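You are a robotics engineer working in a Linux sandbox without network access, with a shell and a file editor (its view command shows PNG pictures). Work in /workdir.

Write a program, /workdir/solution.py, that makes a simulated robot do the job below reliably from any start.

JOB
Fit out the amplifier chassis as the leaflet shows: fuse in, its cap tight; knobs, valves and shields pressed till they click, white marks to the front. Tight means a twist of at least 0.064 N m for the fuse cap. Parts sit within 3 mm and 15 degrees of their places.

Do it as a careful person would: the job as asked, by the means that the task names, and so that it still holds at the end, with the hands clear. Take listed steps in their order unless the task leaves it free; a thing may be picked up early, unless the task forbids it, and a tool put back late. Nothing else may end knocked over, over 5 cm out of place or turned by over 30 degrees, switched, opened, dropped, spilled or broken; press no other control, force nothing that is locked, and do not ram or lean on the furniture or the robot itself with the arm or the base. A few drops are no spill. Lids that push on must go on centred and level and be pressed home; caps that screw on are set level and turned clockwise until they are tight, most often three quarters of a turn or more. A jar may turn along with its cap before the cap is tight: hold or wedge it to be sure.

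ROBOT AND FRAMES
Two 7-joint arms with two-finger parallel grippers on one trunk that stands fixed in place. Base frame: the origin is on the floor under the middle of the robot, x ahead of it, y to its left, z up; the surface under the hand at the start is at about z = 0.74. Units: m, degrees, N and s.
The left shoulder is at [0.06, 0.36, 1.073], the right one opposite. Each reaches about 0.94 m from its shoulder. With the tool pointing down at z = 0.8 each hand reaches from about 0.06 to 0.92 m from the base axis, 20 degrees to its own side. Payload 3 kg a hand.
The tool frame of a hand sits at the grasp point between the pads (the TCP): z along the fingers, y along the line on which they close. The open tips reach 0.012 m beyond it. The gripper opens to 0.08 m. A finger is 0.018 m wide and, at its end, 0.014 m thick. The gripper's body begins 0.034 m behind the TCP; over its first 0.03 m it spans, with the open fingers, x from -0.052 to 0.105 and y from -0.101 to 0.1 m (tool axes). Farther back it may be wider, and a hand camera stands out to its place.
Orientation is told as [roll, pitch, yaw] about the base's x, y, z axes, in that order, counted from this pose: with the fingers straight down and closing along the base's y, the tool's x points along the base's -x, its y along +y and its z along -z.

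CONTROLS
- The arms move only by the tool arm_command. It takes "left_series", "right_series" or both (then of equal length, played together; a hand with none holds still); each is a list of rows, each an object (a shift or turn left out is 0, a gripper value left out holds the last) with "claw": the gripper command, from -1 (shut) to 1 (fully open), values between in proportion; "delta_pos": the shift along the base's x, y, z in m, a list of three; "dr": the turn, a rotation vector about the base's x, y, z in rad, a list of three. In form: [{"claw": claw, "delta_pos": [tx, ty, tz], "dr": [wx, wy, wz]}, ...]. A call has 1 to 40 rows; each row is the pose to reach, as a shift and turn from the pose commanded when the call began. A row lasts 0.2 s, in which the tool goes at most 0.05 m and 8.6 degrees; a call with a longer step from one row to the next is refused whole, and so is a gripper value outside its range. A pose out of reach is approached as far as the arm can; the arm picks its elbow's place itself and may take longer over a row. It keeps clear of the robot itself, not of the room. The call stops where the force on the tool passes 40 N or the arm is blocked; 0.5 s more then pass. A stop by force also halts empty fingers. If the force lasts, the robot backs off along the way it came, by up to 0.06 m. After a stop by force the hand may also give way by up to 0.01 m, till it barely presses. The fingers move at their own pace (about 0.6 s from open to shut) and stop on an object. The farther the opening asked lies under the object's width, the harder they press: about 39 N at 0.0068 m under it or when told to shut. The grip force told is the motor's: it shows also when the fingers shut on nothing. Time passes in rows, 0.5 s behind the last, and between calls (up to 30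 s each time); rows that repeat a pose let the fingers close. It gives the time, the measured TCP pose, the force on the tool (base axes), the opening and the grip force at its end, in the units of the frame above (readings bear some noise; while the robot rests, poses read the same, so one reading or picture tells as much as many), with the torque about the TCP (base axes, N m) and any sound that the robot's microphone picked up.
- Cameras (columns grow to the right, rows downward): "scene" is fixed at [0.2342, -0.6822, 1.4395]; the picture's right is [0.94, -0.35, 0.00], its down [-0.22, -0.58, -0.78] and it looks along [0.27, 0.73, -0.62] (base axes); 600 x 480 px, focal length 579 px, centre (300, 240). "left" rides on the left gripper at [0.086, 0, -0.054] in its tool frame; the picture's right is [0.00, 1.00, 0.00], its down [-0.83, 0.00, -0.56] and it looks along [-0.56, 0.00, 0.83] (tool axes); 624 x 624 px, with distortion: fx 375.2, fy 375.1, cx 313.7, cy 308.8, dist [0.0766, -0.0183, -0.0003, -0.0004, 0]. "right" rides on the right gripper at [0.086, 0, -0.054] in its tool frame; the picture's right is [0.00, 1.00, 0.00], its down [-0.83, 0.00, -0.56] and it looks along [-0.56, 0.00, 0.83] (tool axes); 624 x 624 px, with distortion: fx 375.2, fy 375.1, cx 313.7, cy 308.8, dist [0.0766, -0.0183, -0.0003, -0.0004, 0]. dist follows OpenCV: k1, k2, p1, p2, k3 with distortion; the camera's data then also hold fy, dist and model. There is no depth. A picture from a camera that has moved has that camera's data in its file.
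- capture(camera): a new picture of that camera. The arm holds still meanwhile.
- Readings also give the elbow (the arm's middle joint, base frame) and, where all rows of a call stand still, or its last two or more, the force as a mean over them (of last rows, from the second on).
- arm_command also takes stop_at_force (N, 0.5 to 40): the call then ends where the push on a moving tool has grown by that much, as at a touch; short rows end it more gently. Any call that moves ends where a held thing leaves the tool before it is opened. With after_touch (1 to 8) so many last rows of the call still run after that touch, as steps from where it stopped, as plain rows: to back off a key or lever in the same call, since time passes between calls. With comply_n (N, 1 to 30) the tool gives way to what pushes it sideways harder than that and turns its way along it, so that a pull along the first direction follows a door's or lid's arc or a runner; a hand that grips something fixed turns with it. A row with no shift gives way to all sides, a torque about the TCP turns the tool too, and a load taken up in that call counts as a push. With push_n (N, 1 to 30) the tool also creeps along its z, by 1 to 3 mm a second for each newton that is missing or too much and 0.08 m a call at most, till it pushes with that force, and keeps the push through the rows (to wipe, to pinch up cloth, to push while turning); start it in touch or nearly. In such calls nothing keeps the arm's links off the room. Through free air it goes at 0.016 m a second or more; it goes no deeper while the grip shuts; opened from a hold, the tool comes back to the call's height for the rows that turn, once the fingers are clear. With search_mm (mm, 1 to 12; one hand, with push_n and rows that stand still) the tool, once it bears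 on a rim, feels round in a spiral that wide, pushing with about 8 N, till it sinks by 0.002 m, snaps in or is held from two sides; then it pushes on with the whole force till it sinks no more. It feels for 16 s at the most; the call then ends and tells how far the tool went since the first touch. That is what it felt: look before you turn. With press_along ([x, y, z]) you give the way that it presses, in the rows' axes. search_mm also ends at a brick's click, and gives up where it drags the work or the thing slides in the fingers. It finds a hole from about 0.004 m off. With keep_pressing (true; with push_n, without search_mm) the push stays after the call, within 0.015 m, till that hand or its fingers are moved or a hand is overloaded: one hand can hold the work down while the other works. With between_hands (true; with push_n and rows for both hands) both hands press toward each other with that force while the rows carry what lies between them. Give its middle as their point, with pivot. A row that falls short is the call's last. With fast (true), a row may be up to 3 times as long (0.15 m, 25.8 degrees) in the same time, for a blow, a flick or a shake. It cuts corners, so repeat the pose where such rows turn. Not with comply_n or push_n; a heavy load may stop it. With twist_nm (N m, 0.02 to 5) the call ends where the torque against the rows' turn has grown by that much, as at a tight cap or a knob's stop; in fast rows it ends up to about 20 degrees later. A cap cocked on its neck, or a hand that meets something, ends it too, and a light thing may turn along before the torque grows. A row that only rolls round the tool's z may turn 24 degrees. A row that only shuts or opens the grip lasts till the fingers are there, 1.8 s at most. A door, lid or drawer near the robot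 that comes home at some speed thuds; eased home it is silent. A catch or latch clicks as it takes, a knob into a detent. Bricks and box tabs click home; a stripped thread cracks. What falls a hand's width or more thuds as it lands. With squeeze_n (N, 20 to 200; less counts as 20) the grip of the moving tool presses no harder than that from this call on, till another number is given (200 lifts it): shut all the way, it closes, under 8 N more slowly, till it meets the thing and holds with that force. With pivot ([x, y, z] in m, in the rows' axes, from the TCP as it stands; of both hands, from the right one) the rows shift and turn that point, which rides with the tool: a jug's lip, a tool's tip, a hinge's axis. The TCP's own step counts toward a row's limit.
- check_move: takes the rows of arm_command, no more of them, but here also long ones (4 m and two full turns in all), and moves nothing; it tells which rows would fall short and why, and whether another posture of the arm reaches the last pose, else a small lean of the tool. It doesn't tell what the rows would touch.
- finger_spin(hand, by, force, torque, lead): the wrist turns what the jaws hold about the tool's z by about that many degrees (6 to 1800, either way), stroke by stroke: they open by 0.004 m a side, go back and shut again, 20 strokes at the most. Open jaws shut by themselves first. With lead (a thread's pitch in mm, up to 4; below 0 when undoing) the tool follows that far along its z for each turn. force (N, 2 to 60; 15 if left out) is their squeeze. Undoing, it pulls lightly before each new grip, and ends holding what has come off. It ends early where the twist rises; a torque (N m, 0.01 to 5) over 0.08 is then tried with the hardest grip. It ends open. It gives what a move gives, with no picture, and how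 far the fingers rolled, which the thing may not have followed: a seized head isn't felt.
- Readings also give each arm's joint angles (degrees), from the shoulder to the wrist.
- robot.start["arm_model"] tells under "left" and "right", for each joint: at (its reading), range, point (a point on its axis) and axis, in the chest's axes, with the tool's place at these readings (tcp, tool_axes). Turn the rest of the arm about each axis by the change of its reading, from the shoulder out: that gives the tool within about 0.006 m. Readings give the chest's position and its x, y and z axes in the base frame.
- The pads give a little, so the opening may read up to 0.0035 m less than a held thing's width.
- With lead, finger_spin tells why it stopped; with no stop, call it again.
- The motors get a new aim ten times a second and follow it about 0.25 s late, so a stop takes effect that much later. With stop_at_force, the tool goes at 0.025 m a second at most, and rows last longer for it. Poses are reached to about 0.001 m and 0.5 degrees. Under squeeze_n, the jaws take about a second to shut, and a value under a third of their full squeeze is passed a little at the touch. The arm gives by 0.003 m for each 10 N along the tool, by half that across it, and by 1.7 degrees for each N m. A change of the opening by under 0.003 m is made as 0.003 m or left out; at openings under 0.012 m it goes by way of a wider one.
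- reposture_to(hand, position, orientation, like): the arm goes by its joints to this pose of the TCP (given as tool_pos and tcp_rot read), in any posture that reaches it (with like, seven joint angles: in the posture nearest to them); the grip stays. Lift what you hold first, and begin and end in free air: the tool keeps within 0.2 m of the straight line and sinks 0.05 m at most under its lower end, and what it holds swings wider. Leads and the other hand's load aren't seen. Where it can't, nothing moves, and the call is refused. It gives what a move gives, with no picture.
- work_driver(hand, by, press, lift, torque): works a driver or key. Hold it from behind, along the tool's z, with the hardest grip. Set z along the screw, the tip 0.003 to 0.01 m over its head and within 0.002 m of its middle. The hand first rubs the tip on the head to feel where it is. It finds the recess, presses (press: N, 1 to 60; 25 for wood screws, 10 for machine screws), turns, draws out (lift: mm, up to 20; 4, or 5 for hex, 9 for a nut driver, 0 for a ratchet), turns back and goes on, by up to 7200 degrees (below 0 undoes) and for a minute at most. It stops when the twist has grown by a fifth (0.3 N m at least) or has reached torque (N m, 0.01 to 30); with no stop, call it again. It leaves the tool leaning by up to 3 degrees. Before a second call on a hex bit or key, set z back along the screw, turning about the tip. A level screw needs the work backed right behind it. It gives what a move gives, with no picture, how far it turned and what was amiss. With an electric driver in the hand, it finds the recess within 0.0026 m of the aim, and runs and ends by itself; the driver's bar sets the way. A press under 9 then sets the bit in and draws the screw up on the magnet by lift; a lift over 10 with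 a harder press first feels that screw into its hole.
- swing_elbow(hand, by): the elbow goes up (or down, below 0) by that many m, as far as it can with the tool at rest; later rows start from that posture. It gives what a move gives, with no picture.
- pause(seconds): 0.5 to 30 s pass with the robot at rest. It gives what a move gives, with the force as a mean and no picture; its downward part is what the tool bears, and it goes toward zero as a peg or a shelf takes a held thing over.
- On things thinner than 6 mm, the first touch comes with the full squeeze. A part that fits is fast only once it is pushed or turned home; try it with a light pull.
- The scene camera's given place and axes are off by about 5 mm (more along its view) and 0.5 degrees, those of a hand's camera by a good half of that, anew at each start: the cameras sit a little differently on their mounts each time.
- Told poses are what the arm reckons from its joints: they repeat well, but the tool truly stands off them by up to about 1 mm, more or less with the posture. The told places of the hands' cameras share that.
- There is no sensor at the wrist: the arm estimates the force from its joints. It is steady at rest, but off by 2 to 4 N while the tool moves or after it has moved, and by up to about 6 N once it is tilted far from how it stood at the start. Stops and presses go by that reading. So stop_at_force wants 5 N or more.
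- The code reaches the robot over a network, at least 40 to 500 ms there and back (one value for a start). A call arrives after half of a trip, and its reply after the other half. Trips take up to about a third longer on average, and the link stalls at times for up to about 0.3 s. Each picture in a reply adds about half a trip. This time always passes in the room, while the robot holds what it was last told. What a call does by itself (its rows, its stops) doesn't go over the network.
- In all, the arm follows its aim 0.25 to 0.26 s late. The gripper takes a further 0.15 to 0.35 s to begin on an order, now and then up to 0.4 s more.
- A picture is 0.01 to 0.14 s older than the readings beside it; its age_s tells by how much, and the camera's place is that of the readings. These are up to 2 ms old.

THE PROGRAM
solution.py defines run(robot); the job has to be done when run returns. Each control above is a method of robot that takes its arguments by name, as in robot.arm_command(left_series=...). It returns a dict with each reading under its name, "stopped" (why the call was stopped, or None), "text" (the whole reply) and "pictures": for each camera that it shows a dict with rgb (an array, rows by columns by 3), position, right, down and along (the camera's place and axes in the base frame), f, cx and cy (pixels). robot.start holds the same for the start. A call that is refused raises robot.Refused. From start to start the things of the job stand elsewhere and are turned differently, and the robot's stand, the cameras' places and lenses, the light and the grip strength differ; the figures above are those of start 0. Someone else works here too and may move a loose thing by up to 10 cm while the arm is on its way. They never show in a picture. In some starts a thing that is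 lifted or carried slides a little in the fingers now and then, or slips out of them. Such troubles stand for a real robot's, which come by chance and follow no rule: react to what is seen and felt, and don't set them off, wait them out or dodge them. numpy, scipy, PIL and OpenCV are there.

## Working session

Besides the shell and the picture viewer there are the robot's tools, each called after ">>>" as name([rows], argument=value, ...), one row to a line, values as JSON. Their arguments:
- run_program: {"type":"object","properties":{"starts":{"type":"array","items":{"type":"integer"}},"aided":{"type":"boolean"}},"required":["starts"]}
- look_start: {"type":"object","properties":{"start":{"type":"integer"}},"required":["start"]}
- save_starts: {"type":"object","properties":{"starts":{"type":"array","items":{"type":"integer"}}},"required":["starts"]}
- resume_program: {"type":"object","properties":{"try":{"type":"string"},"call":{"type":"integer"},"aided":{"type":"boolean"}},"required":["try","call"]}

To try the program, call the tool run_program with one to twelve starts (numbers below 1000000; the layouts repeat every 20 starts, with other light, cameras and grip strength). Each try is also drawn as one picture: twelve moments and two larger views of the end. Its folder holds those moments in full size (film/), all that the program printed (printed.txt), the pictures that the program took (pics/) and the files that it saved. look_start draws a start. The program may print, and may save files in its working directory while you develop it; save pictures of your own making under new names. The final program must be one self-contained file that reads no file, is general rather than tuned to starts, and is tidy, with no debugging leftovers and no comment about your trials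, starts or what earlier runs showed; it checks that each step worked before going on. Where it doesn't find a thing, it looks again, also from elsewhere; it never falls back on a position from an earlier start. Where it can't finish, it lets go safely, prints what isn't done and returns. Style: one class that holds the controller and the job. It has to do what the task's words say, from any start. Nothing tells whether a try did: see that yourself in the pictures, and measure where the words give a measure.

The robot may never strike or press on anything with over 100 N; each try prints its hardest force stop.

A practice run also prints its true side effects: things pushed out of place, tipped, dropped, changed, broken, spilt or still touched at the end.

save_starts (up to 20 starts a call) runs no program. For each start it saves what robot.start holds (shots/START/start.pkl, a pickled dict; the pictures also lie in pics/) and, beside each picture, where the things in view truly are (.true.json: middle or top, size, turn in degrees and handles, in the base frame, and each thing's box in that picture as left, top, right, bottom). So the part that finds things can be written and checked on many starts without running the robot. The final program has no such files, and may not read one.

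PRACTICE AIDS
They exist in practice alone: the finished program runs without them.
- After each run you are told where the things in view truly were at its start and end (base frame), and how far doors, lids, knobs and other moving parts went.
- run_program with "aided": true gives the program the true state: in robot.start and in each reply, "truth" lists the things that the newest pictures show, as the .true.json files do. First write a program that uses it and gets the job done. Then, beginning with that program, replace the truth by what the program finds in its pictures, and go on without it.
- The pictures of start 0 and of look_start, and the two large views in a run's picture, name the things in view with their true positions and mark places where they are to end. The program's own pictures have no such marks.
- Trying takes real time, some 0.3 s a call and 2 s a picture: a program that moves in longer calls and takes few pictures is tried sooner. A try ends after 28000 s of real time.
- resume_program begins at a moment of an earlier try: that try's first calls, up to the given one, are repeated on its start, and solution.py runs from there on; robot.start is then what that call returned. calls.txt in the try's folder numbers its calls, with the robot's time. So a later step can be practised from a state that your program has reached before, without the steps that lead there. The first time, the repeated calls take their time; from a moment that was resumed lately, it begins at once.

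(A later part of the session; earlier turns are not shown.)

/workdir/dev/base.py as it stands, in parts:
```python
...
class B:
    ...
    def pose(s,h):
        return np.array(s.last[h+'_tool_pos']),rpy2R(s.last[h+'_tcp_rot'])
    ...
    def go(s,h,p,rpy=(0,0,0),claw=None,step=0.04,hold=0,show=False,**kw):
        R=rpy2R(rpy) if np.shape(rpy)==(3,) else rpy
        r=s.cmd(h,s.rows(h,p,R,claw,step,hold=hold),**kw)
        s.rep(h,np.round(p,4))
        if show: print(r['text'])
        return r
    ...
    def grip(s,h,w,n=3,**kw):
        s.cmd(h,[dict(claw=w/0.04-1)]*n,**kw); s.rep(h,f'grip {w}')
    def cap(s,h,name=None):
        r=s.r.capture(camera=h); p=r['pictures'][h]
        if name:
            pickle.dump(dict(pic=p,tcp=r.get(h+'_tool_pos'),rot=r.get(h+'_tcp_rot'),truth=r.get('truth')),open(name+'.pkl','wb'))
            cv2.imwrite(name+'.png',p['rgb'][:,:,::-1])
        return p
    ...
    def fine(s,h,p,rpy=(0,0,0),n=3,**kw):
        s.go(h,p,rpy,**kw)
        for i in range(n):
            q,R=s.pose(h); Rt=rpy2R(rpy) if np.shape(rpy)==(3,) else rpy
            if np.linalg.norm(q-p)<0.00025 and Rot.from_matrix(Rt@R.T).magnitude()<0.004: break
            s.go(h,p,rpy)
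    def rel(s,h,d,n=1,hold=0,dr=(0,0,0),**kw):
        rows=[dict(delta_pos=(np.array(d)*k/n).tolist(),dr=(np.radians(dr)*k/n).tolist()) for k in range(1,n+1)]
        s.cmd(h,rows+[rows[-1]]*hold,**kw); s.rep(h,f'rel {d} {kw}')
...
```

```bash
cd /workdir; cat >> dev/base.py <<'E'
    def brief(s,h,tag,name,near):
        r=s.last; t=[x for x in r.get('truth',[]) if name in x['name']]
        t=sorted(t,key=lambda x:np.linalg.norm(np.array(x['centre'][:2])-near[:2]))[:1]
        print(tag,r[h+'_tool_pos'],'F',r[h+'_wrist_force'],'w',r[h+'_gripper_width'],[l for l in r['text'].split('\n') if 'heard' in l or 'search' in l or 'felt' in l],str(r['stopped'])[:40],[(x['centre'],x['yaw'],x['tilt'],x['foot_top_z']) for x in t])
E
cat dev/base.py > solution.py; cat >> solution.py <<'E'
def run(robot):
    b=B(robot); b.rep=lambda *a:None
    C=np.array([0.59,0.07,0])
    def pick(h,p,rpy,w,name,zs=0.93):
        p=np.array(p)
        b.go(h,[p[0],p[1],zs],rpy,claw=w/0.04-1)
        b.go(h,p+[0,0,0.02],rpy)
        b.fine(h,p,rpy,n=1)
        b.grip(h,0.0,1)
        b.go(h,[p[0],p[1],p[2]+0.03],rpy,step=0.01)
        b.go(h,[p[0],p[1],zs],rpy); b.cap(h,name+'1')
    def put(h,p,rpy,name,tn,down,forces,w,zs=0.93,offs=[]):
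        p=np.array(p); print('=====',tn)
        b.go(h,[p[0],p[1],zs],rpy)
        for o in offs+[(0,0)]:
            b.fine(h,p+[o[0]/1000,o[1]/1000,0],rpy,n=1); b.brief(h,f'off {o}',tn,p)
            b.rel(h,[0,0,-down],n=10,stop_at_force=6); b.brief(h,'   down',tn,p)
            if o!=(0,0): b.rel(h,[0,0,p[2]-b.pose(h)[0][2]],n=3)
        b.cap(h,name+'3')
        for f in forces:
            b.rel(h,[0,0,0],n=6,push_n=f); b.brief(h,f'   push {f}',tn,p)
            if 'heard' in b.last['text']: break
        if w:
            b.grip(h,w,1)
            b.rel(h,[0,0,0.05],n=3); b.cap(h,name+'4');  b.brief(h,'   end',tn,p)
            b.go(h,[p[0],p[1],zs],rpy)
    F=[8,12,16,20,25,30]; O=[(0,1),(0,-1.5),(0,2),(0,-2.5)]
    b.go('left',[0.45,0.5,1.05])
    h='right'
    pick(h,C+[-0.14,-0.024,0.765],(0,0,10),0.035,'k')
    put(h,C+[-0.055,-0.055,0.84],(0,0,0),'k','red',0.025,F,0.032,offs=O)
    pick(h,C+[-0.125,-0.305,0.781],(0,0,80),0.025,'f')
    put(h,C+[-0.006,-0.075,0.858],(0,0,0),'f','long fuse',0.022,[],0.02,offs=O)
    pick(h,C+[0.005,-0.333,0.770],(0,0,80),0.04,'c')
    put(h,C+[-0.006,-0.075,0.858],(0,0,0),'c','cap',0.03,[],0.03,offs=O)
    b.go(h,[0.5,-0.3,1.0])
    h='left'
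    pick(h,C+[-0.13,0.225,0.797],(0,0,0),0.035,'s')
    put(h,C+[-0.006,0.11,0.86],(0,0,0),'s','small',0.025,F,0.032,offs=O)
    pick(h,C+[-0.13,0.3,0.803],(0,0,0),0.042,'h')
    put(h,C+[-0.006,0.11,0.915],(0,0,0),'h','shield',0.07,F,0.04,zs=0.94,offs=O)
    b.go(h,[0.45,0.5,1.05])
    h='right'
    pick(h,C+[-0.125,-0.228,0.822],(0,0,-35),0.045,'r',zs=0.97)
    put(h,C+[0.048,-0.052,0.89],(0,0,0),'r','rect',0.03,F,0.042,zs=0.97,offs=O)
    pick(h,C+[-0.055,-0.228,0.838],(0,0,0),0.045,'p',zs=0.99)
    put(h,C+[0.048,0.003,0.906],(0,0,0),'p','power',0.03,F,0.042,zs=0.99)
E
```

```text
(no output)
```

>>> run_program(starts=[12], aided=true)

```text
start 12: the program ran to its end; ended at 291 s after 239 calls; force stops 0; side effects: none; picture: runs/010_start12/film.png
truly, at the start (base frame, m): long fuse middle [0.465, -0.235, 0.765], turned -90.0 degrees; black pointer knob middle [0.466, 0.15, 0.757], turned 145.0 degrees; black pointer knob middle [0.45, -0.01, 0.757], turned -55.0 degrees; black pointer knob middle [0.469, 0.091, 0.757], turned -10.0 degrees; red pointer knob middle [0.45, 0.046, 0.757], turned -80.0 degrees; small valve middle [0.46, 0.295, 0.779], turned -90.0 degrees; valve shield middle [0.46, 0.37, 0.779], turned -90.0 degrees; small valve middle [0.52, 0.295, 0.779], turned -120.0 degrees; valve shield middle [0.52, 0.37, 0.779], turned -90.0 degrees; small valve middle [0.58, 0.295, 0.779], turned -75.0 degrees; valve shield middle [0.58, 0.37, 0.779], turned -90.0 degrees; power valve middle [0.605, -0.158, 0.8], turned -70.0 degrees; power valve middle [0.535, -0.158, 0.8], turned -90.0 degrees; rectifier valve middle [0.465, -0.158, 0.792], turned -125.0 degrees; fuse cap middle [0.595, -0.263, 0.761], turned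 -155.0 degrees; amplifier chassis middle [0.59, 0.07, 0.806], turned -90.0 degrees
truly, at the end (base frame, m): black pointer knob middle [0.45, -0.01, 0.757], turned -55.0 degrees; black pointer knob middle [0.469, 0.091, 0.757], turned -10.0 degrees; red pointer knob middle [0.535, 0.015, 0.813], turned -90.0 degrees; small valve middle [0.584, 0.18, 0.83], turned -90.0 degrees; valve shield middle [0.584, 0.18, 0.832], turned -77.0 degrees; small valve middle [0.52, 0.295, 0.779], turned -120.0 degrees; small valve middle [0.58, 0.295, 0.779], turned -75.0 degrees; power valve middle [0.605, -0.158, 0.8], turned -70.0 degrees; power valve middle [0.638, 0.073, 0.853], turned -90.0 degrees; rectifier valve middle [0.638, 0.018, 0.845], turned -90.0 degrees; fuse cap middle [0.584, -0.005, 0.828], turned 122.0 degrees; amplifier chassis middle [0.59, 0.07, 0.806], turned -90.0 degrees; brown parts board middle [0.55, 0.07, 0.752], turned -90.0 degrees; leaflet middle [0.844, 0.032, 0.873], turned -94.0 degrees
] F [-0.8, -0.2, -0.9] w 0.0258 [] None [([0.639, 0.02, 0.861], -90.0, 0, [0.819, 0.903])]
   down [0.6386, 0.0197, 0.8831] F [-1.8, -0.5, 0.4] w 0.0258 [] stopped in row 5 (right hand): the force [([0.639, 0.019, 0.854], -90.0, 1, [0.813, 0.896])]
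off (0, -2.5) [0.6386, 0.0156, 0.8899] F [0.5, 1.3, -0.1] w 0.0258 [] None [([0.639, 0.016, 0.861], -90.0, 0, [0.82, 0.903])]
   down [0.6379, 0.0167, 0.8748] F [-0.4, 3.5, 0.0] w 0.0258 [] stopped in row 7 (right hand): the force [([0.638, 0.017, 0.846], -90.0, 1, [0.804, 0.888])]
off (0, 0) [0.6381, 0.0176, 0.8904] F [-0.2, 0.2, -1.3] w 0.0258 [] None [([0.639, 0.018, 0.862], -90.0, 0, [0.82, 0.903])]
   down [0.6378, 0.0179, 0.8746] F [0.0, 0.9, 0.7] w 0.0258 [] stopped in row 7 (right hand): the force [([0.638, 0.018, 0.846], -90.0, 0, [0.804, 0.887])]
   push 8 [0.638, 0.018, 0.8744] F [-0.3, 0.5, 7.1] w 0.0258 [] None [([0.639, 0.018, 0.846], -90.0, 0, [0.804, 0.887])]
   push 12 [0.6382, 0.0181, 0.8743] F [-2.4, -1.4, 12.7] w 0.0258 [] None [([0.639, 0.018, 0.846], -90.0, 0, [0.804, 0.887])]
   push 16 [0.6382, 0.0182, 0.8743] F [-2.6, -1.2, 14.2] w 0.0258 [] None [([0.639, 0.018, 0.846], -90.0, 0, [0.804, 0.887])]
   push 20 [0.6387, 0.0183, 0.8742] F [-4.2, -2.5, 19.6] w 0.0258 [] None [([0.639, 0.018, 0.845], -90.0, 1, [0.804, 0.887])]
   push 25 [0.6382, 0.0184, 0.8733] F [-6.3, -4.5, 24.9] w 0.0258 ['heard: snap'] None [([0.638, 0.018, 0.845], -90.0, 0, [0.803, 0.886])]
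   end [0.6378, 0.0171, 0.9092] F [-0.6, -0.6, -0.4] w 0.0422 [] None [([0.638, 0.018, 0.845], -90.0, 0, [0.803, 0.886])]
===== power
off (0, 0) [0.638, 0.0728, 0.906] F [-0.8, -0.5, -0.2] w 0.0289 [] None [([0.638, 0.073, 0.869], -90.0, 0, [0.819, 0.918])]
   down [0.6378, 0.0732, 0.891] F [-0.4, -1.2, 0.2] w 0.0289 [] stopped in row 7 (right hand): the force [([0.639, 0.073, 0.854], -90.0, 0, [0.804, 0.903])]
   push 8 [0.6381, 0.0735, 0.8909] F [-2.1, -2.6, 7.1] w 0.0289 [] None [([0.639, 0.073, 0.854], -90.0, 0, [0.804, 0.903])]
   push 12 [0.6383, 0.0736, 0.8908] F [-3.0, -3.7, 11.9] w 0.0289 [] None [([0.639, 0.073, 0.854], -90.0, 0, [0.804, 0.903])]
   push 16 [0.6392, 0.0735, 0.8911] F [-3.0, -3.3, 14.8] w 0.0289 [] None [([0.639, 0.073, 0.854], -90.0, 1, [0.804, 0.903])]
   push 20 [0.6384, 0.0733, 0.8898] F [-6.8, -5.4, 20.2] w 0.0289 ['heard: snap'] None [([0.639, 0.073, 0.853], -90.0, 1, [0.803, 0.902])]
   end [0.6385, 0.0728, 0.9282] F [-1.3, 0.1, 0.3] w 0.0418 [] None [([0.638, 0.073, 0.853], -90.0, 0, [0.803, 0.902])]
```

```bash
cd /workdir; d=$(ls -d runs/* | tail -1); cat $d/printed.txt | grep -v "^off [^0]*$" | sed 's/stopped in row/stop/; s/(right hand).*the for//;s/(left hand).*the for//' | head -88 | cut -c1-200
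```

```text
===== red
off (0, 1) [0.5349, 0.0162, 0.8393] F [-1.0, -0.9, 0.5] w 0.0211 [] None [([0.535, 0.016, 0.832], -90.0, 0, [0.824, 0.841])]
   down [0.5352, 0.0161, 0.8308] F [-0.3, -0.4, -0.2] w 0.0211 [] stop 6 ce [([0.535, 0.016, 0.824], -90.0, 0, [0.815, 0.832])]
off (0, -1.5) [0.5346, 0.0138, 0.8399] F [-0.4, -0.8, 0.9] w 0.0211 [] None [([0.534, 0.014, 0.833], -90.0, 0, [0.824, 0.841])]
   down [0.535, 0.015, 0.8297] F [-1.2, -0.9, -1.0] w 0.0211 [] stop 7 ce [([0.535, 0.015, 0.823], -90.0, 0, [0.814, 0.831])]
off (0, 2) [0.5349, 0.0176, 0.8402] F [0.5, -1.5, -0.3] w 0.0211 [] None [([0.535, 0.018, 0.833], -90.0, 0, [0.825, 0.842])]
   down [0.5352, 0.018, 0.8315] F [-1.1, -0.9, -0.4] w 0.0211 [] stop 6 ce [([0.535, 0.018, 0.824], -90.0, 0, [0.816, 0.833])]
off (0, -2.5) [0.5353, 0.0126, 0.8398] F [-1.4, 0.0, -0.8] w 0.0211 [] None [([0.535, 0.012, 0.833], -90.0, 0, [0.824, 0.841])]
   down [0.535, 0.0126, 0.8313] F [-0.4, -1.9, 0.4] w 0.0211 [] stop 6 ce [([0.535, 0.012, 0.824], -90.0, 0, [0.816, 0.833])]
off (0, 0) [0.5351, 0.0152, 0.8391] F [-0.1, -0.4, 0.4] w 0.0211 [] None [([0.535, 0.015, 0.832], -90.0, 0, [0.824, 0.841])]
   down [0.5352, 0.0158, 0.8302] F [0.0, 0.1, -0.2] w 0.0211 [] stop 6 ce [([0.535, 0.015, 0.823], -90.0, 0, [0.815, 0.832])]
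   push 8 [0.5352, 0.0157, 0.8301] F [-2.4, -2.0, 6.4] w 0.0211 [] None [([0.535, 0.015, 0.823], -90.0, 0, [0.815, 0.832])]
   push 12 [0.5353, 0.0157, 0.83] F [-3.7, -3.1, 10.2] w 0.0211 [] None [([0.535, 0.015, 0.823], -90.0, 0, [0.814, 0.832])]
   push 16 [0.5354, 0.0155, 0.8204] F [-5.8, -6.0, 16.9] w 0.0211 [] None [([0.535, 0.015, 0.814], -90.0, 0, [0.805, 0.822])]
   push 20 [0.5353, 0.0152, 0.8193] F [-6.9, -6.7, 18.6] w 0.0211 ['heard: snap'] None [([0.535, 0.015, 0.813], -90.0, 0, [0.804, 0.821])]
   end [0.5356, 0.015, 0.8602] F [0.1, -1.3, -1.0] w 0.032 [] None [([0.535, 0.015, 0.813], -90.0, 0, [0.804, 0.821])]
===== long fuse
off (0, 1) [0.5832, -0.0049, 0.857] F [-0.2, -1.2, 0.0] w 0.0054 [] None [([0.584, -0.005, 0.841], -170.0, 1, [0.825, 0.857])]
   down [0.5835, -0.0044, 0.8354] F [-1.1, -0.5, 1.0] w 0.0054 [] None [([0.584, -0.005, 0.82], -170.0, 0, [0.804, 0.836])]
off (0, -1.5) [0.5844, -0.0066, 0.8581] F [0.0, -1.0, 0.1] w 0.0054 [] None [([0.585, -0.007, 0.842], -170.0, 0, [0.826, 0.858])]
   down [0.5845, -0.0066, 0.8526] F [0.6, -0.7, 1.5] w 0.0054 [] stop 5 ce [([0.585, -0.007, 0.837], -170.0, 0, [0.821, 0.853])]
off (0, 2) [0.5841, -0.0026, 0.8584] F [0.1, -1.8, -0.8] w 0.0054 [] None [([0.584, -0.003, 0.843], -170.0, 1, [0.827, 0.859])]
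   down [0.5841, -0.0028, 0.8527] F [0.4, -1.7, 0.1] w 0.0054 [] stop 5 ce [([0.584, -0.003, 0.837], -170.0, 1, [0.821, 0.853])]
off (0, -2.5) [0.5841, -0.0071, 0.8586] F [0.1, 0.4, 0.0] w 0.0054 [] None [([0.584, -0.007, 0.843], -170.0, 0, [0.827, 0.859])]
   down [0.5839, -0.0077, 0.8526] F [-1.0, 0.0, 0.8] w 0.0054 [] stop 5 ce [([0.584, -0.008, 0.837], -170.0, 0, [0.821, 0.853])]
off (0, 0) [0.5832, -0.005, 0.8584] F [-0.3, 0.3, 0.1] w 0.0054 [] None [([0.583, -0.005, 0.843], -170.0, 1, [0.826, 0.859])]
   down [0.5836, -0.0047, 0.8366] F [-0.3, 0.3, 1.0] w 0.0054 [] None [([0.584, -0.005, 0.821], -170.0, 1, [0.805, 0.837])]
   end [0.5831, -0.0049, 0.8862] F [0.2, -1.0, -1.0] w 0.0204 [] None [([0.584, -0.005, 0.817], -170.0, 0, [0.801, 0.833])]
===== cap
off (0, 1) [0.5839, -0.005, 0.857] F [0.7, -0.8, -1.0] w 0.0197 [] None [([0.584, -0.005, 0.848], 122.0, 0, [0.836, 0.86])]
   down [0.5843, -0.0047, 0.8414] F [-0.3, -1.1, 0.2] w 0.0197 [] stop 7 ce [([0.585, -0.005, 0.832], 122.0, 0, [0.82, 0.844])]
off (0, -1.5) [0.5833, -0.0066, 0.8578] F [0.2, 0.8, -0.1] w 0.0197 [] None [([0.584, -0.007, 0.849], 122.0, 0, [0.837, 0.86])]
   down [0.5844, -0.0063, 0.842] F [-0.1, -0.4, -0.4] w 0.0197 [] stop 8 ce [([0.585, -0.006, 0.833], 122.0, 0, [0.821, 0.844])]
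off (0, 2) [0.5838, -0.0027, 0.8582] F [-0.1, -0.8, 0.7] w 0.0197 [] None [([0.584, -0.003, 0.849], 123.0, 0, [0.837, 0.861])]
   down [0.5837, -0.0028, 0.8419] F [0.5, -0.1, -0.6] w 0.0197 [] stop 7 ce [([0.584, -0.003, 0.833], 123.0, 0, [0.821, 0.845])]
off (0, -2.5) [0.5846, -0.0075, 0.8577] F [0.7, -1.4, -1.1] w 0.0197 [] None [([0.585, -0.008, 0.848], 122.0, 0, [0.837, 0.86])]
   down [0.5842, -0.0083, 0.8418] F [-0.8, -2.2, 0.6] w 0.0197 [] stop 7 ce [([0.585, -0.008, 0.833], 122.0, 0, [0.821, 0.845])]
off (0, 0) [0.5837, -0.0043, 0.8583] F [-0.3, -0.7, -0.4] w 0.0197 [] None [([0.584, -0.005, 0.849], 122.0, 0, [0.837, 0.861])]
   down [0.5835, -0.0048, 0.8368] F [-0.6, 0.4, 0.9] w 0.0197 [] stop 9 ce [([0.584, -0.005, 0.828], 122.0, 0, [0.816, 0.84])]
   end [0.5831, -0.0046, 0.8875] F [0.2, -1.1, -0.8] w 0.0299 [] None [([0.584, -0.005, 0.828], 122.0, 0, [0.816, 0.84])]
===== small
off (0, 1) [0.5833, 0.1816, 0.8599] F [0.1, -1.7, -0.9] w 0.0201 [] None [([0.583, 0.181, 0.842], -90.0, 0, [0.815, 0.869])]
   down [0.5839, 0.1808, 0.8532] F [-1.2, -0.8, -0.6] w 0.0201 [] stop 5 ce  [([0.583, 0.181, 0.835], -90.0, 1, [0.808, 0.862])]
off (0, -1.5) [0.5845, 0.1792, 0.8608] F [-1.4, -0.2, -0.6] w 0.0201 [] None [([0.584, 0.179, 0.843], -90.0, 1, [0.816, 0.87])]
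   down [0.5846, 0.1793, 0.8534] F [-0.5, 0.4, 0.2] w 0.0201 [] stop 5 ce  [([0.584, 0.179, 0.835], -90.0, 1, [0.808, 0.862])]
off (0, 2) [0.5848, 0.1824, 0.86] F [-0.7, -0.7, 0.4] w 0.0201 [] None [([0.584, 0.182, 0.842], -90.0, 0, [0.815, 0.869])]
   down [0.5847, 0.1818, 0.854] F [-0.9, 0.7, 0.5] w 0.0201 [] stop 5 ce  [([0.584, 0.182, 0.836], -90.0, 0, [0.809, 0.863])]
off (0, -2.5) [0.5836, 0.177, 0.8594] F [-0.3, -0.2, 1.3] w 0.0201 [] None [([0.583, 0.177, 0.841], -90.0, 0, [0.814, 0.868])]
   down [0.5845, 0.1771, 0.855] F [-0.7, 0.1, 2.5] w 0.0201 [] stop 4 ce  [([0.584, 0.177, 0.837], -90.0, 0, [0.81, 0.864])]
off (0, 0) [0.5846, 0.1803, 0.861] F [0.3, -1.5, 1.0] w 0.0201 [] None [([0.584, 0.18, 0.843], -90.0, 0, [0.816, 0.87])]
   down [0.5845, 0.18, 0.8492] F [-0.3, -1.8, 1.1] w 0.0201 [] stop 7 ce  [([0.584, 0.18, 0.831], -90.0, 0, [0.804, 0.858])]
   push 8 [0.5849, 0.1798, 0.8491] F [-1.7, -1.2, 7.6] w 0.0201 [] None [([0.584, 0.18, 0.831], -90.0, 0, [0.804, 0.858])]
   push 12 [0.5849, 0.1799, 0.849] F [-2.8, -1.3, 13.6] w 0.0201 [] None [([0.584, 0.18, 0.831], -90.0, 0, [0.804, 0.858])]
   push 16 [0.585, 0.1798, 0.849] F [-3.3, -1.3, 15.8] w 0.0201 [] None [([0.584, 0.18, 0.831], -90.0, 0, [0.804, 0.858])]
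   push 20 [0.5855, 0.1797, 0.8492] F [-4.2, -0.8, 19.9] w 0.0201 [] None [([0.585, 0.18, 0.831], -90.0, 1, [0.804, 0.858])]
   push 25 [0.5851, 0.1798, 0.8478] F [-8.2, 0.3, 24.6] w 0.0201 ['heard: snap'] None [([0.584, 0.18, 0.83], -90.0, 1, [0.803, 0.857])]
   end [0.5845, 0.1804, 0.8867] F [0.0, -1.3, -0.5] w 0.032 [] None [([0.584, 0.18, 0.83], -90.0, 0, [0.803, 0.857])]
===== shield
off (0, 1) [0.5841, 0.181, 0.9142] F [-2.0, -2.0, 2.2] w 0.0286 [] None [([0.584, 0.181, 0.891], -89.0, 0, [0.86, 0.921])]
   down [0.5844, 0.1805, 0.8564] F [-1.5, -0.7, 1.5] w 0.0286 [] stop 10 ce [([0.584, 0.18, 0.833], -89.0, 1, [0.802, 0.864])]
off (0, -1.5) [0.584, 0.178, 0.9157] F [-0.5, -1.2, -1.0] w 0.0286 [] None [([0.584, 0.178, 0.892], -90.0, 0, [0.862, 0.923])]
   down [0.5836, 0.1786, 0.8639] F [1.1, -1.0, 0.6] w 0.0286 [] stop 9 ce  [([0.584, 0.179, 0.841], -90.0, 1, [0.81, 0.871])]
off (0, 2) [0.5844, 0.1818, 0.9147] F [0.7, -0.4, 0.8] w 0.0286 [] None [([0.584, 0.182, 0.892], -90.0, 1, [0.861, 0.922])]
   down [0.5843, 0.1815, 0.8637] F [0.2, -1.1, 2.5] w 0.0286 [] stop 9 ce  [([0.584, 0.182, 0.841], -90.0, 1, [0.81, 0.871])]
off (0, -2.5) [0.5851, 0.1778, 0.9145] F [-1.1, 0.4, 0.2] w 0.0286 [] None [([0.585, 0.178, 0.892], -89.0, 1, [0.861, 0.922])]
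   down [0.5851, 0.1777, 0.8636] F [0.1, 1.0, 2.3] w 0.0286 [] stop 9 ce  [([0.585, 0.178, 0.841], -89.0, 1, [0.81, 0.872])]
off (0, 0) [0.584, 0.1798, 0.9147] F [0.8, -1.9, -0.6] w 0.0286 [] None [([0.584, 0.18, 0.892], -90.0, 1, [0.861, 0.923])]
   down [0.585, 0.1799, 0.8558] F [2.1, -1.0, 0.0] w 0.0279 [] stop 10 ce [([0.584, 0.18, 0.833], -77.0, 1, [0.802, 0.864])]
   push 8 [0.5851, 0.1801, 0.8554] F [0.5, -1.2, 7.7] w 0.0279 [] None [([0.585, 0.18, 0.833], -77.0, 1, [0.802, 0.864])]
   push 12 [0.5854, 0.1801, 0.8553] F [-0.2, -0.9, 11.4] w 0.0279 [] None [([0.585, 0.18, 0.833], -77.0, 1, [0.802, 0.863])]
   push 16 [0.5854, 0.1796, 0.8551] F [-0.2, 0.3, 15.6] w 0.0279 [] None [([0.585, 0.18, 0.832], -77.0, 1, [0.801, 0.863])]
   push 20 [0.5851, 0.18, 0.8543] F [-4.3, 0.4, 21.1] w 0.0279 ['heard: snap'] None [([0.585, 0.18, 0.832], -77.0, 1, [0.801, 0.862])]
   end [0.5839, 0.1802, 0.8944] F [-0.6, -0.4, -2.2] w 0.0398 [] None [([0.584, 0.18, 0.832], -77.0, 0, [0.801, 0.862])]
===== rect
off (0, 1) [0.6384, 0.019, 0.8907] F [0.0, -0.7, -0.4] w 0.0258 [] None [([0.639, 0.019, 0.862], -90.0, 0, [0.82, 0.904])]
   down [0.638, 0.0182, 0.8822] F [-0.6, -1.3, -0.8] w 0.0258 [] stop 5 ce [([0.639, 0.018, 0.853], -90.0, 0, [0.812, 0.895])]
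off (0, -1.5) [0.6381, 0.0164, 0.8898] F [0.3, 0.2, 0.0] w 0.0258 [] None [([0.638, 0.017, 0.861], -90.0, 0, [0.819, 0.902])]
   down [0.638, 0.0175, 0.8746] F [-0.3, 0.1, 0.1] w 0.0258 [] stop 7 ce [([0.638, 0.017, 0.846], -90.0, 0, [0.804, 0.887])]
off (0, 2) [0.6382, 0.02, 0.8899] F [-0.8, -0.2, -0.9] w 0.0258 [] None [([0.639, 0.02, 0.861], -90.0, 0, [0.819, 0.903])]
   down [0.6386, 0.0197, 0.8831] F [-1.8, -0.5, 0.4] w 0.0258 [] stop 5 ce [([0.639, 0.019, 0.854], -90.0, 1, [0.813, 0.896])]
off (0, -2.5) [0.6386, 0.0156, 0.8899] F [0.5, 1.3, -0.1] w 0.0258 [] None [([0.639, 0.016, 0.861], -90.0, 0, [0.82, 0.903])]
   down [0.6379, 0.0167, 0.8748] F [-0.4, 3.5, 0.0] w 0.0258 [] stop 7 ce [([0.638, 0.017, 0.846], -90.0, 1, [0.804, 0.888])]
off (0, 0) [0.6381, 0.0176, 0.8904] F [-0.2, 0.2, -1.3] w 0.0258 [] None [([0.639, 0.018, 0.862], -90.0, 0, [0.82, 0.903])]
   down [0.6378, 0.0179, 0.8746] F [0.0, 0.9, 0.7] w 0.0258 [] stop 7 ce [([0.638, 0.018, 0.846], -90.0, 0, [0.804, 0.887])]
   push 8 [0.638, 0.018, 0.8744] F [-0.3, 0.5, 7.1] w 0.0258 [] None [([0.639, 0.018, 0.846], -90.0, 0, [0.804, 0.887])]
   push 12 [0.6382, 0.0181, 0.8743] F [-2.4, -1.4, 12.7] w 0.0258 [] None [([0.639, 0.018, 0.846], -90.0, 0, [0.804, 0.887])]
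   push 16 [0.6382, 0.0182, 0.8743] F [-2.6, -1.2, 14.2] w 0.0258 [] None [([0.639, 0.018, 0.846], -90.0, 0, [0.804, 0.887])]
   push 20 [0.6387, 0.0183, 0.8742] F [-4.2, -2.5, 19.6] w 0.0258 [] None [([0.639, 0.018, 0.845], -90.0, 1, [0.804, 0.887])]
```

```bash
cd /workdir && ls && cat dev/base.py && cat dev/cam.py && cat dev/t2.py && cat dev/t5.py && cat truth_all.py && ls runs dev
```

```text
dev
pics
runs
shots
solution.py
start0
truth_all.py
import numpy as np, cv2, pickle
from scipy.spatial.transform import Rotation as Rot
R0=np.diag([-1.,1,-1])
def rpy2R(r): return Rot.from_euler('xyz',r,degrees=True).as_matrix()@R0
def R2rpy(R): return Rot.from_matrix(R@R0.T).as_euler('xyz',degrees=True)
class B:
    def __init__(s,robot):
        s.r=robot; s.last=robot.start; s.n=0; s.shots=[]
    def pose(s,h):
        return np.array(s.last[h+'_tool_pos']),rpy2R(s.last[h+'_tcp_rot'])
    def rows(s,h,p,R,claw=None,step=0.04,ang=7.5,hold=0):
        p0,Rc=s.pose(h)
        d=np.array(p)-p0; w=Rot.from_matrix(R@Rc.T).as_rotvec()
        n=int(max(1,np.ceil(np.linalg.norm(d)/step),np.ceil(np.degrees(np.linalg.norm(w))/ang)))
        rows=[dict(delta_pos=(d*k/n).tolist(),dr=(w*k/n).tolist()) for k in range(1,n+1)]
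        rows+= [dict(rows[-1]) for _ in range(hold)]
        if claw is not None:
            for r in rows: r['claw']=claw
        return rows
    def cmd(s,h,rows,**kw):
        s.last=s.r.arm_command(**{h+'_series':rows},**kw)
        return s.last
    def go(s,h,p,rpy=(0,0,0),claw=None,step=0.04,hold=0,show=False,**kw):
        R=rpy2R(rpy) if np.shape(rpy)==(3,) else rpy
        r=s.cmd(h,s.rows(h,p,R,claw,step,hold=hold),**kw)
        s.rep(h,np.round(p,4))
        if show: print(r['text'])
        return r
    def rep(s,h,tag=''):
        r=s.last
        extra=[l for l in r['text'].split('\n') if not l.startswith(('left_','right_','chest','time_s','left joints','right joints'))]
        print(f"t={r['time_s']:.1f}",h,tag,'pos',r[h+'_tool_pos'],r[h+'_tcp_rot'],'F',r[h+'_wrist_force'],'T',r[h+'_wrist_torque'],'w',r[h+'_gripper_width'],'g',r[h+'_grip_force'],'stop',r['stopped'],extra)
    def grip(s,h,w,n=3,**kw):
        s.cmd(h,[dict(claw=w/0.04-1)]*n,**kw); s.rep(h,f'grip {w}')
    def cap(s,h,name=None):
        r=s.r.capture(camera=h); p=r['pictures'][h]
        if name:
            pickle.dump(dict(pic=p,tcp=r.get(h+'_tool_pos'),rot=r.get(h+'_tcp_rot'),truth=r.get('truth')),open(name+'.pkl','wb'))
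            cv2.imwrite(name+'.png',p['rgb'][:,:,::-1])
        return p
    def look(s,h,target,dist,rpy,name=None):
        R=rpy2R(rpy)
        along=R@np.array([-0.564,0,0.826])
        cam=np.array(target)-along*dist
        s.go(h,cam-R@np.array([0.086,0,-0.054]),rpy)
        return s.cap(h,name)
    def fine(s,h,p,rpy=(0,0,0),n=3,**kw):
        s.go(h,p,rpy,**kw)
        for i in range(n):
            q,R=s.pose(h); Rt=rpy2R(rpy) if np.shape(rpy)==(3,) else rpy
            if np.linalg.norm(q-p)<0.00025 and Rot.from_matrix(Rt@R.T).magnitude()<0.004: break
            s.go(h,p,rpy)
    def rel(s,h,d,n=1,hold=0,dr=(0,0,0),**kw):
        rows=[dict(delta_pos=(np.array(d)*k/n).tolist(),dr=(np.radians(dr)*k/n).tolist()) for k in range(1,n+1)]
        s.cmd(h,rows+[rows[-1]]*hold,**kw); s.rep(h,f'rel {d} {kw}')
    def truth(s,name):
        for t in s.last.get('truth') or []:
            if name in t['name']: print('    ',t['name'],t['centre'],t['yaw'],t['tilt'],t['foot_top_z'])
    def brief(s,h,tag,name,near):
        r=s.last; t=[x for x in r.get('truth',[]) if name in x['name']]
        t=sorted(t,key=lambda x:np.linalg.norm(np.array(x['centre'][:2])-near[:2]))[:1]
        print(tag,r[h+'_tool_pos'],'F',r[h+'_wrist_force'],'w',r[h+'_gripper_width'],[l for l in r['text'].split('\n') if 'heard' in l or 'search' in l or 'felt' in l],str(r['stopped'])[:40],[(x['centre'],x['yaw'],x['tilt'],x['foot_top_z']) for x in t])
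import numpy as np, cv2, pickle
from scipy.spatial.transform import Rotation as Rot
R0=np.diag([-1.,1,-1])
def rpy2R(r): return Rot.from_euler('xyz',r,degrees=True).as_matrix()@R0
class Cam:
    def __init__(s,p,corr=None):
        s.p=p; s.rgb=p['rgb']
        R=np.array([p['right'],p['down'],p['along']],float).T
        U,_,V=np.linalg.svd(R); s.R=U@V; s.t=np.array(p['position'],float)
        if corr is not None:
            s.t=s.t+s.R@corr[:3]; s.R=s.R@Rot.from_rotvec(corr[3:6]).as_matrix()
        s.f=np.array([p['f'],p.get('fy',p['f'])]); s.c=np.array([p['cx'],p['cy']]); s.d=np.array(p.get('dist',np.zeros(5)),float)
    def proj(s,X):
        X=np.asarray(X,float); q=(X-s.t)@s.R
        x=q[...,0]/q[...,2]; y=q[...,1]/q[...,2]; r2=x*x+y*y; k1,k2,p1,p2,k3=s.d
        g=1+k1*r2+k2*r2**2+k3*r2**3
        return np.stack([x*g+2*p1*x*y+p2*(r2+2*x*x),y*g+p1*(r2+2*y*y)+2*p2*x*y],-1)*s.f+s.c
    def ray(s,uv):
        uv=np.asarray(uv,float); K=np.array([[s.f[0],0,s.c[0]],[0,s.f[1],s.c[1]],[0,0,1]])
        n=cv2.undistortPoints(uv.reshape(-1,1,2),K,s.d).reshape(uv.shape)
        return np.concatenate([n,np.ones(uv.shape[:-1]+(1,))],-1)@s.R.T
    def hit(s,uv,z):
        d=s.ray(uv); return s.t+d*((z-s.t[2])/d[...,2])[...,None]
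    def ortho(s,x0,x1,y0,y1,z,res):
        xs=np.arange(x1,x0,-res); ys=np.arange(y1,y0,-res)
        X=np.stack(np.broadcast_arrays(xs[:,None],ys[None,:],z),-1)
        uv=s.proj(X).astype(np.float32)
        return cv2.remap(s.rgb,uv[...,0],uv[...,1],cv2.INTER_CUBIC)
def load(f,corr=None):
    d=pickle.load(open(f,'rb')); c=Cam(d['pic'],corr); c.meta=d; return c
import sys,glob; sys.path.insert(0,'dev')
from cam import *
from scipy.optimize import least_squares
from scipy import ndimage as ndi
C=np.array([0.59,0.07,0.799])
T=[(-0.072,0.11),(-0.072,0.055),(-0.072,0),(-0.072,-0.055),(-0.024,0.11),(-0.024,0.055),(-0.024,0),(0.024,0.058),(0.024,0.003),(0.024,-0.052)]
T=np.array([[x,y,0] for x,y in T])+C
def tick(c,P,rad,res=0.00025):
    h=rad+0.007
    uv=c.proj(P)
    if not(15<uv[0]<609 and 15<uv[1]<609): return None
    o=c.ortho(P[0]-h,P[0]+h,P[1]-h,P[1]+h,P[2],res)[...,0].astype(np.float32)
    g=np.arange(-18,19)*res; g2=np.arange(-16,17)*res
    t=((abs(g)[:,None]<0.0031)&(abs(g2)[None]<0.0014)).astype(np.float32); t=ndi.gaussian_filter(t,1.6)
    m=cv2.matchTemplate(o,t,cv2.TM_CCOEFF_NORMED)
    i,j=np.unravel_index(m.argmax(),m.shape)
    if m[i,j]<0.85 or not(0<i<m.shape[0]-1 and 0<j<m.shape[1]-1): return None
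    di=(m[i-1,j]-m[i+1,j])/2/(m[i-1,j]+m[i+1,j]-2*m[i,j]); dj=(m[i,j-1]-m[i,j+1])/2/(m[i,j-1]+m[i,j+1]-2*m[i,j])
    return c.proj([P[0]+h-(i+di+18)*res,P[1]+h-(j+dj+16)*res,P[2]])
files=sorted(glob.glob('runs/003_start0/[rl][01]*.pkl'))
P=[pickle.load(open(f,'rb'))['pic'] for f in files]; arm=[int('/l' in f) for f in files]
corr=np.array([[.004,-.002,.0014,.003,.003,0],[0,0,0,0,-.003,0]]); T[:,2]=0.802
for it in range(3):
    obs=[]
    for k,p in enumerate(P):
        c=Cam(p,corr[arm[k]])
        for j in range(10):
            u=tick(c,T[j],0.005 if it==0 else 0.002)
            if u is not None: obs.append((k,j,u))
    K=np.array([o[0] for o in obs]);J=np.array([o[1] for o in obs]);U=np.array([o[2] for o in obs])
    def res(x):
        cr=x[:12].reshape(2,6); TT=np.c_[x[12:32].reshape(10,2),np.full(10,x[32])]; dk=x[33:].reshape(-1,3)
        r=np.zeros_like(U)
        for k,p in enumerate(P):
            c=Cam(p,cr[arm[k]]); c.t=c.t+dk[k]; r[K==k]=c.proj(TT[J[K==k]])-U[K==k]
        return np.r_[r.ravel()/0.2,dk.ravel()/0.0005]
    x=least_squares(res,np.r_[corr.ravel(),T[:,:2].ravel(),T[0,2],np.zeros(3*len(P))],loss='soft_l1',x_scale=0.001).x
    corr=x[:12].reshape(2,6); T=np.c_[x[12:32].reshape(10,2),np.full(10,x[32])]
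    print(len(obs),np.sqrt(np.mean(res(x)[:2*len(obs)]**2))*.2)
np.set_printoptions(precision=2,suppress=True)
print(corr[:,:3]*1000,np.degrees(corr[:,3:])); print((T-C)*1000); print(x[33:].reshape(-1,3)*1000)
pickle.dump((corr,x[33:].reshape(-1,3),files,T),open('dev/ba0.pkl','wb'))
import sys,glob; sys.path.insert(0,'dev')
from cam import *
from scipy.optimize import least_squares
from scipy import ndimage as ndi
exec(open('dev/t2.py').read().split('files=')[0])
np.set_printoptions(precision=2,suppress=True,linewidth=150)
T[:,2]=0.801
files=sorted(glob.glob('runs/003_start0/[r][01]*.pkl'))+sorted(glob.glob('runs/004_start0/r[01]*.pkl'))[::3]+sorted(glob.glob('runs/002_start0/chassis*.pkl'))+sorted(glob.glob('runs/003_start0/[l][01]*.pkl'))
V=[]
for f in files:
    p=pickle.load(open(f,'rb'))['pic']; a=int('/l0' in f)
    c0=np.array([.004,-.002,.0014,.003,.003,0]) if not a else np.array([0,0,0,0,-.003,0])
    c=Cam(p,c0)
    ob=[(j,tick(c,T[j],0.004)) for j in range(10)]; ob=[o for o in ob if o[1] is not None]
    if len(ob)<5: continue
    V.append((f,p,a,[o[0] for o in ob],np.array([o[1] for o in ob])))
def model(x):
    TT=T.copy(); TT[:4,0]+=x[0]; TT[4:7,0]+=x[1]; TT[7:,0]+=x[2]; TT[7:,1]+=x[3]; TT[:,2]+=x[4]; TT[:,1]+=x[5]; return TT
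def res(x):
    TT=model(x[12:18]); r=[]
    for k,(f,p,a,J,U) in enumerate(V):
        c=Cam(p,x[6*a:6*a+6]); d=x[18+6*k:24+6*k]; c.t=c.t+d[:3]; c.R=Rot.from_rotvec(d[3:]).as_matrix()@c.R
        r+=[(c.proj(TT[J])-U).ravel()/0.08,d[:3]/0.0003,d[3:]/np.radians(0.04)]
    return np.concatenate(r)
x=least_squares(res,np.zeros(18+6*len(V)),x_scale=0.001).x
for a in(0,1): print(x[6*a:6*a+3]*1000,np.degrees(x[6*a+3:6*a+6]))
print((model(x[12:18])-C*[1,1,0])*1000)
out={}
for k,(f,p,a,J,U) in enumerate(V):
    c=Cam(p,x[6*a:6*a+6]); d=x[18+6*k:24+6*k]; c.t=c.t+d[:3]; c.R=Rot.from_rotvec(d[3:]).as_matrix()@c.R
    print(f[5:],d[:3]*1000,np.degrees(d[3:]),np.round(np.sqrt(np.mean((c.proj(model(x[12:18])[J])-U)**2)),3)); out[f]=c
pickle.dump((x[:12].reshape(2,6),out,model(x[12:18])),open('dev/ba2.pkl','wb'))
import json,pickle,numpy as np
def truth(s):
    T={}
    for c in ['scene','left','right']:
        for t in json.load(open(f'shots/{s}/pics/000_{c}.true.json'))['things']:
            T[(t['name'],tuple(t['centre']))]=t
    return list(T.values())
if __name__=='__main__':
  base=None
  for s in range(20):
    T=truth(s)
    ch=[t for t in T if 'chassis' in t['name']][0]
    c=np.array(ch['centre'])
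    print('==',s,c,ch['yaw'])
    for t in sorted(T,key=lambda t:(t['name'],t['centre'][1])):
        r=np.round(np.array(t['centre'])-c*[1,1,0],3)
        key=(t['name'],r[0],r[1],t['yaw'])
        nominal=[('black pointer knob',-0.14,0.09,-90),('black pointer knob',-0.14,-0.08,-55),('black pointer knob',-0.14,0.033,-120),('red pointer knob',-0.14,-0.024,-80),('long fuse',-0.125,-0.305,-90),('power valve',-0.055,-0.228,-90),('power valve',0.015,-0.228,-70),('rectifier valve',-0.125,-0.228,-125),('small valve',-0.13,0.225,-90),('small valve',-0.07,0.225,-120),('small valve',-0.01,0.225,-75),('valve shield',-0.13,0.3,-90),('valve shield',-0.07,0.3,-90),('valve shield',-0.01,0.3,-90),('amplifier chassis',0,0,-90)]
        if any(n[0]==key[0] and abs(n[1]-key[1])<.0015 and abs(n[2]-key[2])<.0015 and abs(n[3]-key[3])<2 for n in nominal): continue
        print('    ',t['name'],r,t['yaw'],t['tilt'],t['foot_top_z'],{k:v for k,v in t.items() if k not in('name','centre','yaw','tilt','foot_top_z','box','size')})
dev:
ba0.pkl
ba1.pkl
ba2.pkl
base.py
cam.py
fit.py
mont.py
t1.py
t2.py
t3.py
t4.py
t5.py
t6.py
t7.py
t8.py

runs:
002_start0
003_start0
004_start0
005_start0
006_start0
007_start12
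008_start12
009_start12
010_start12
```

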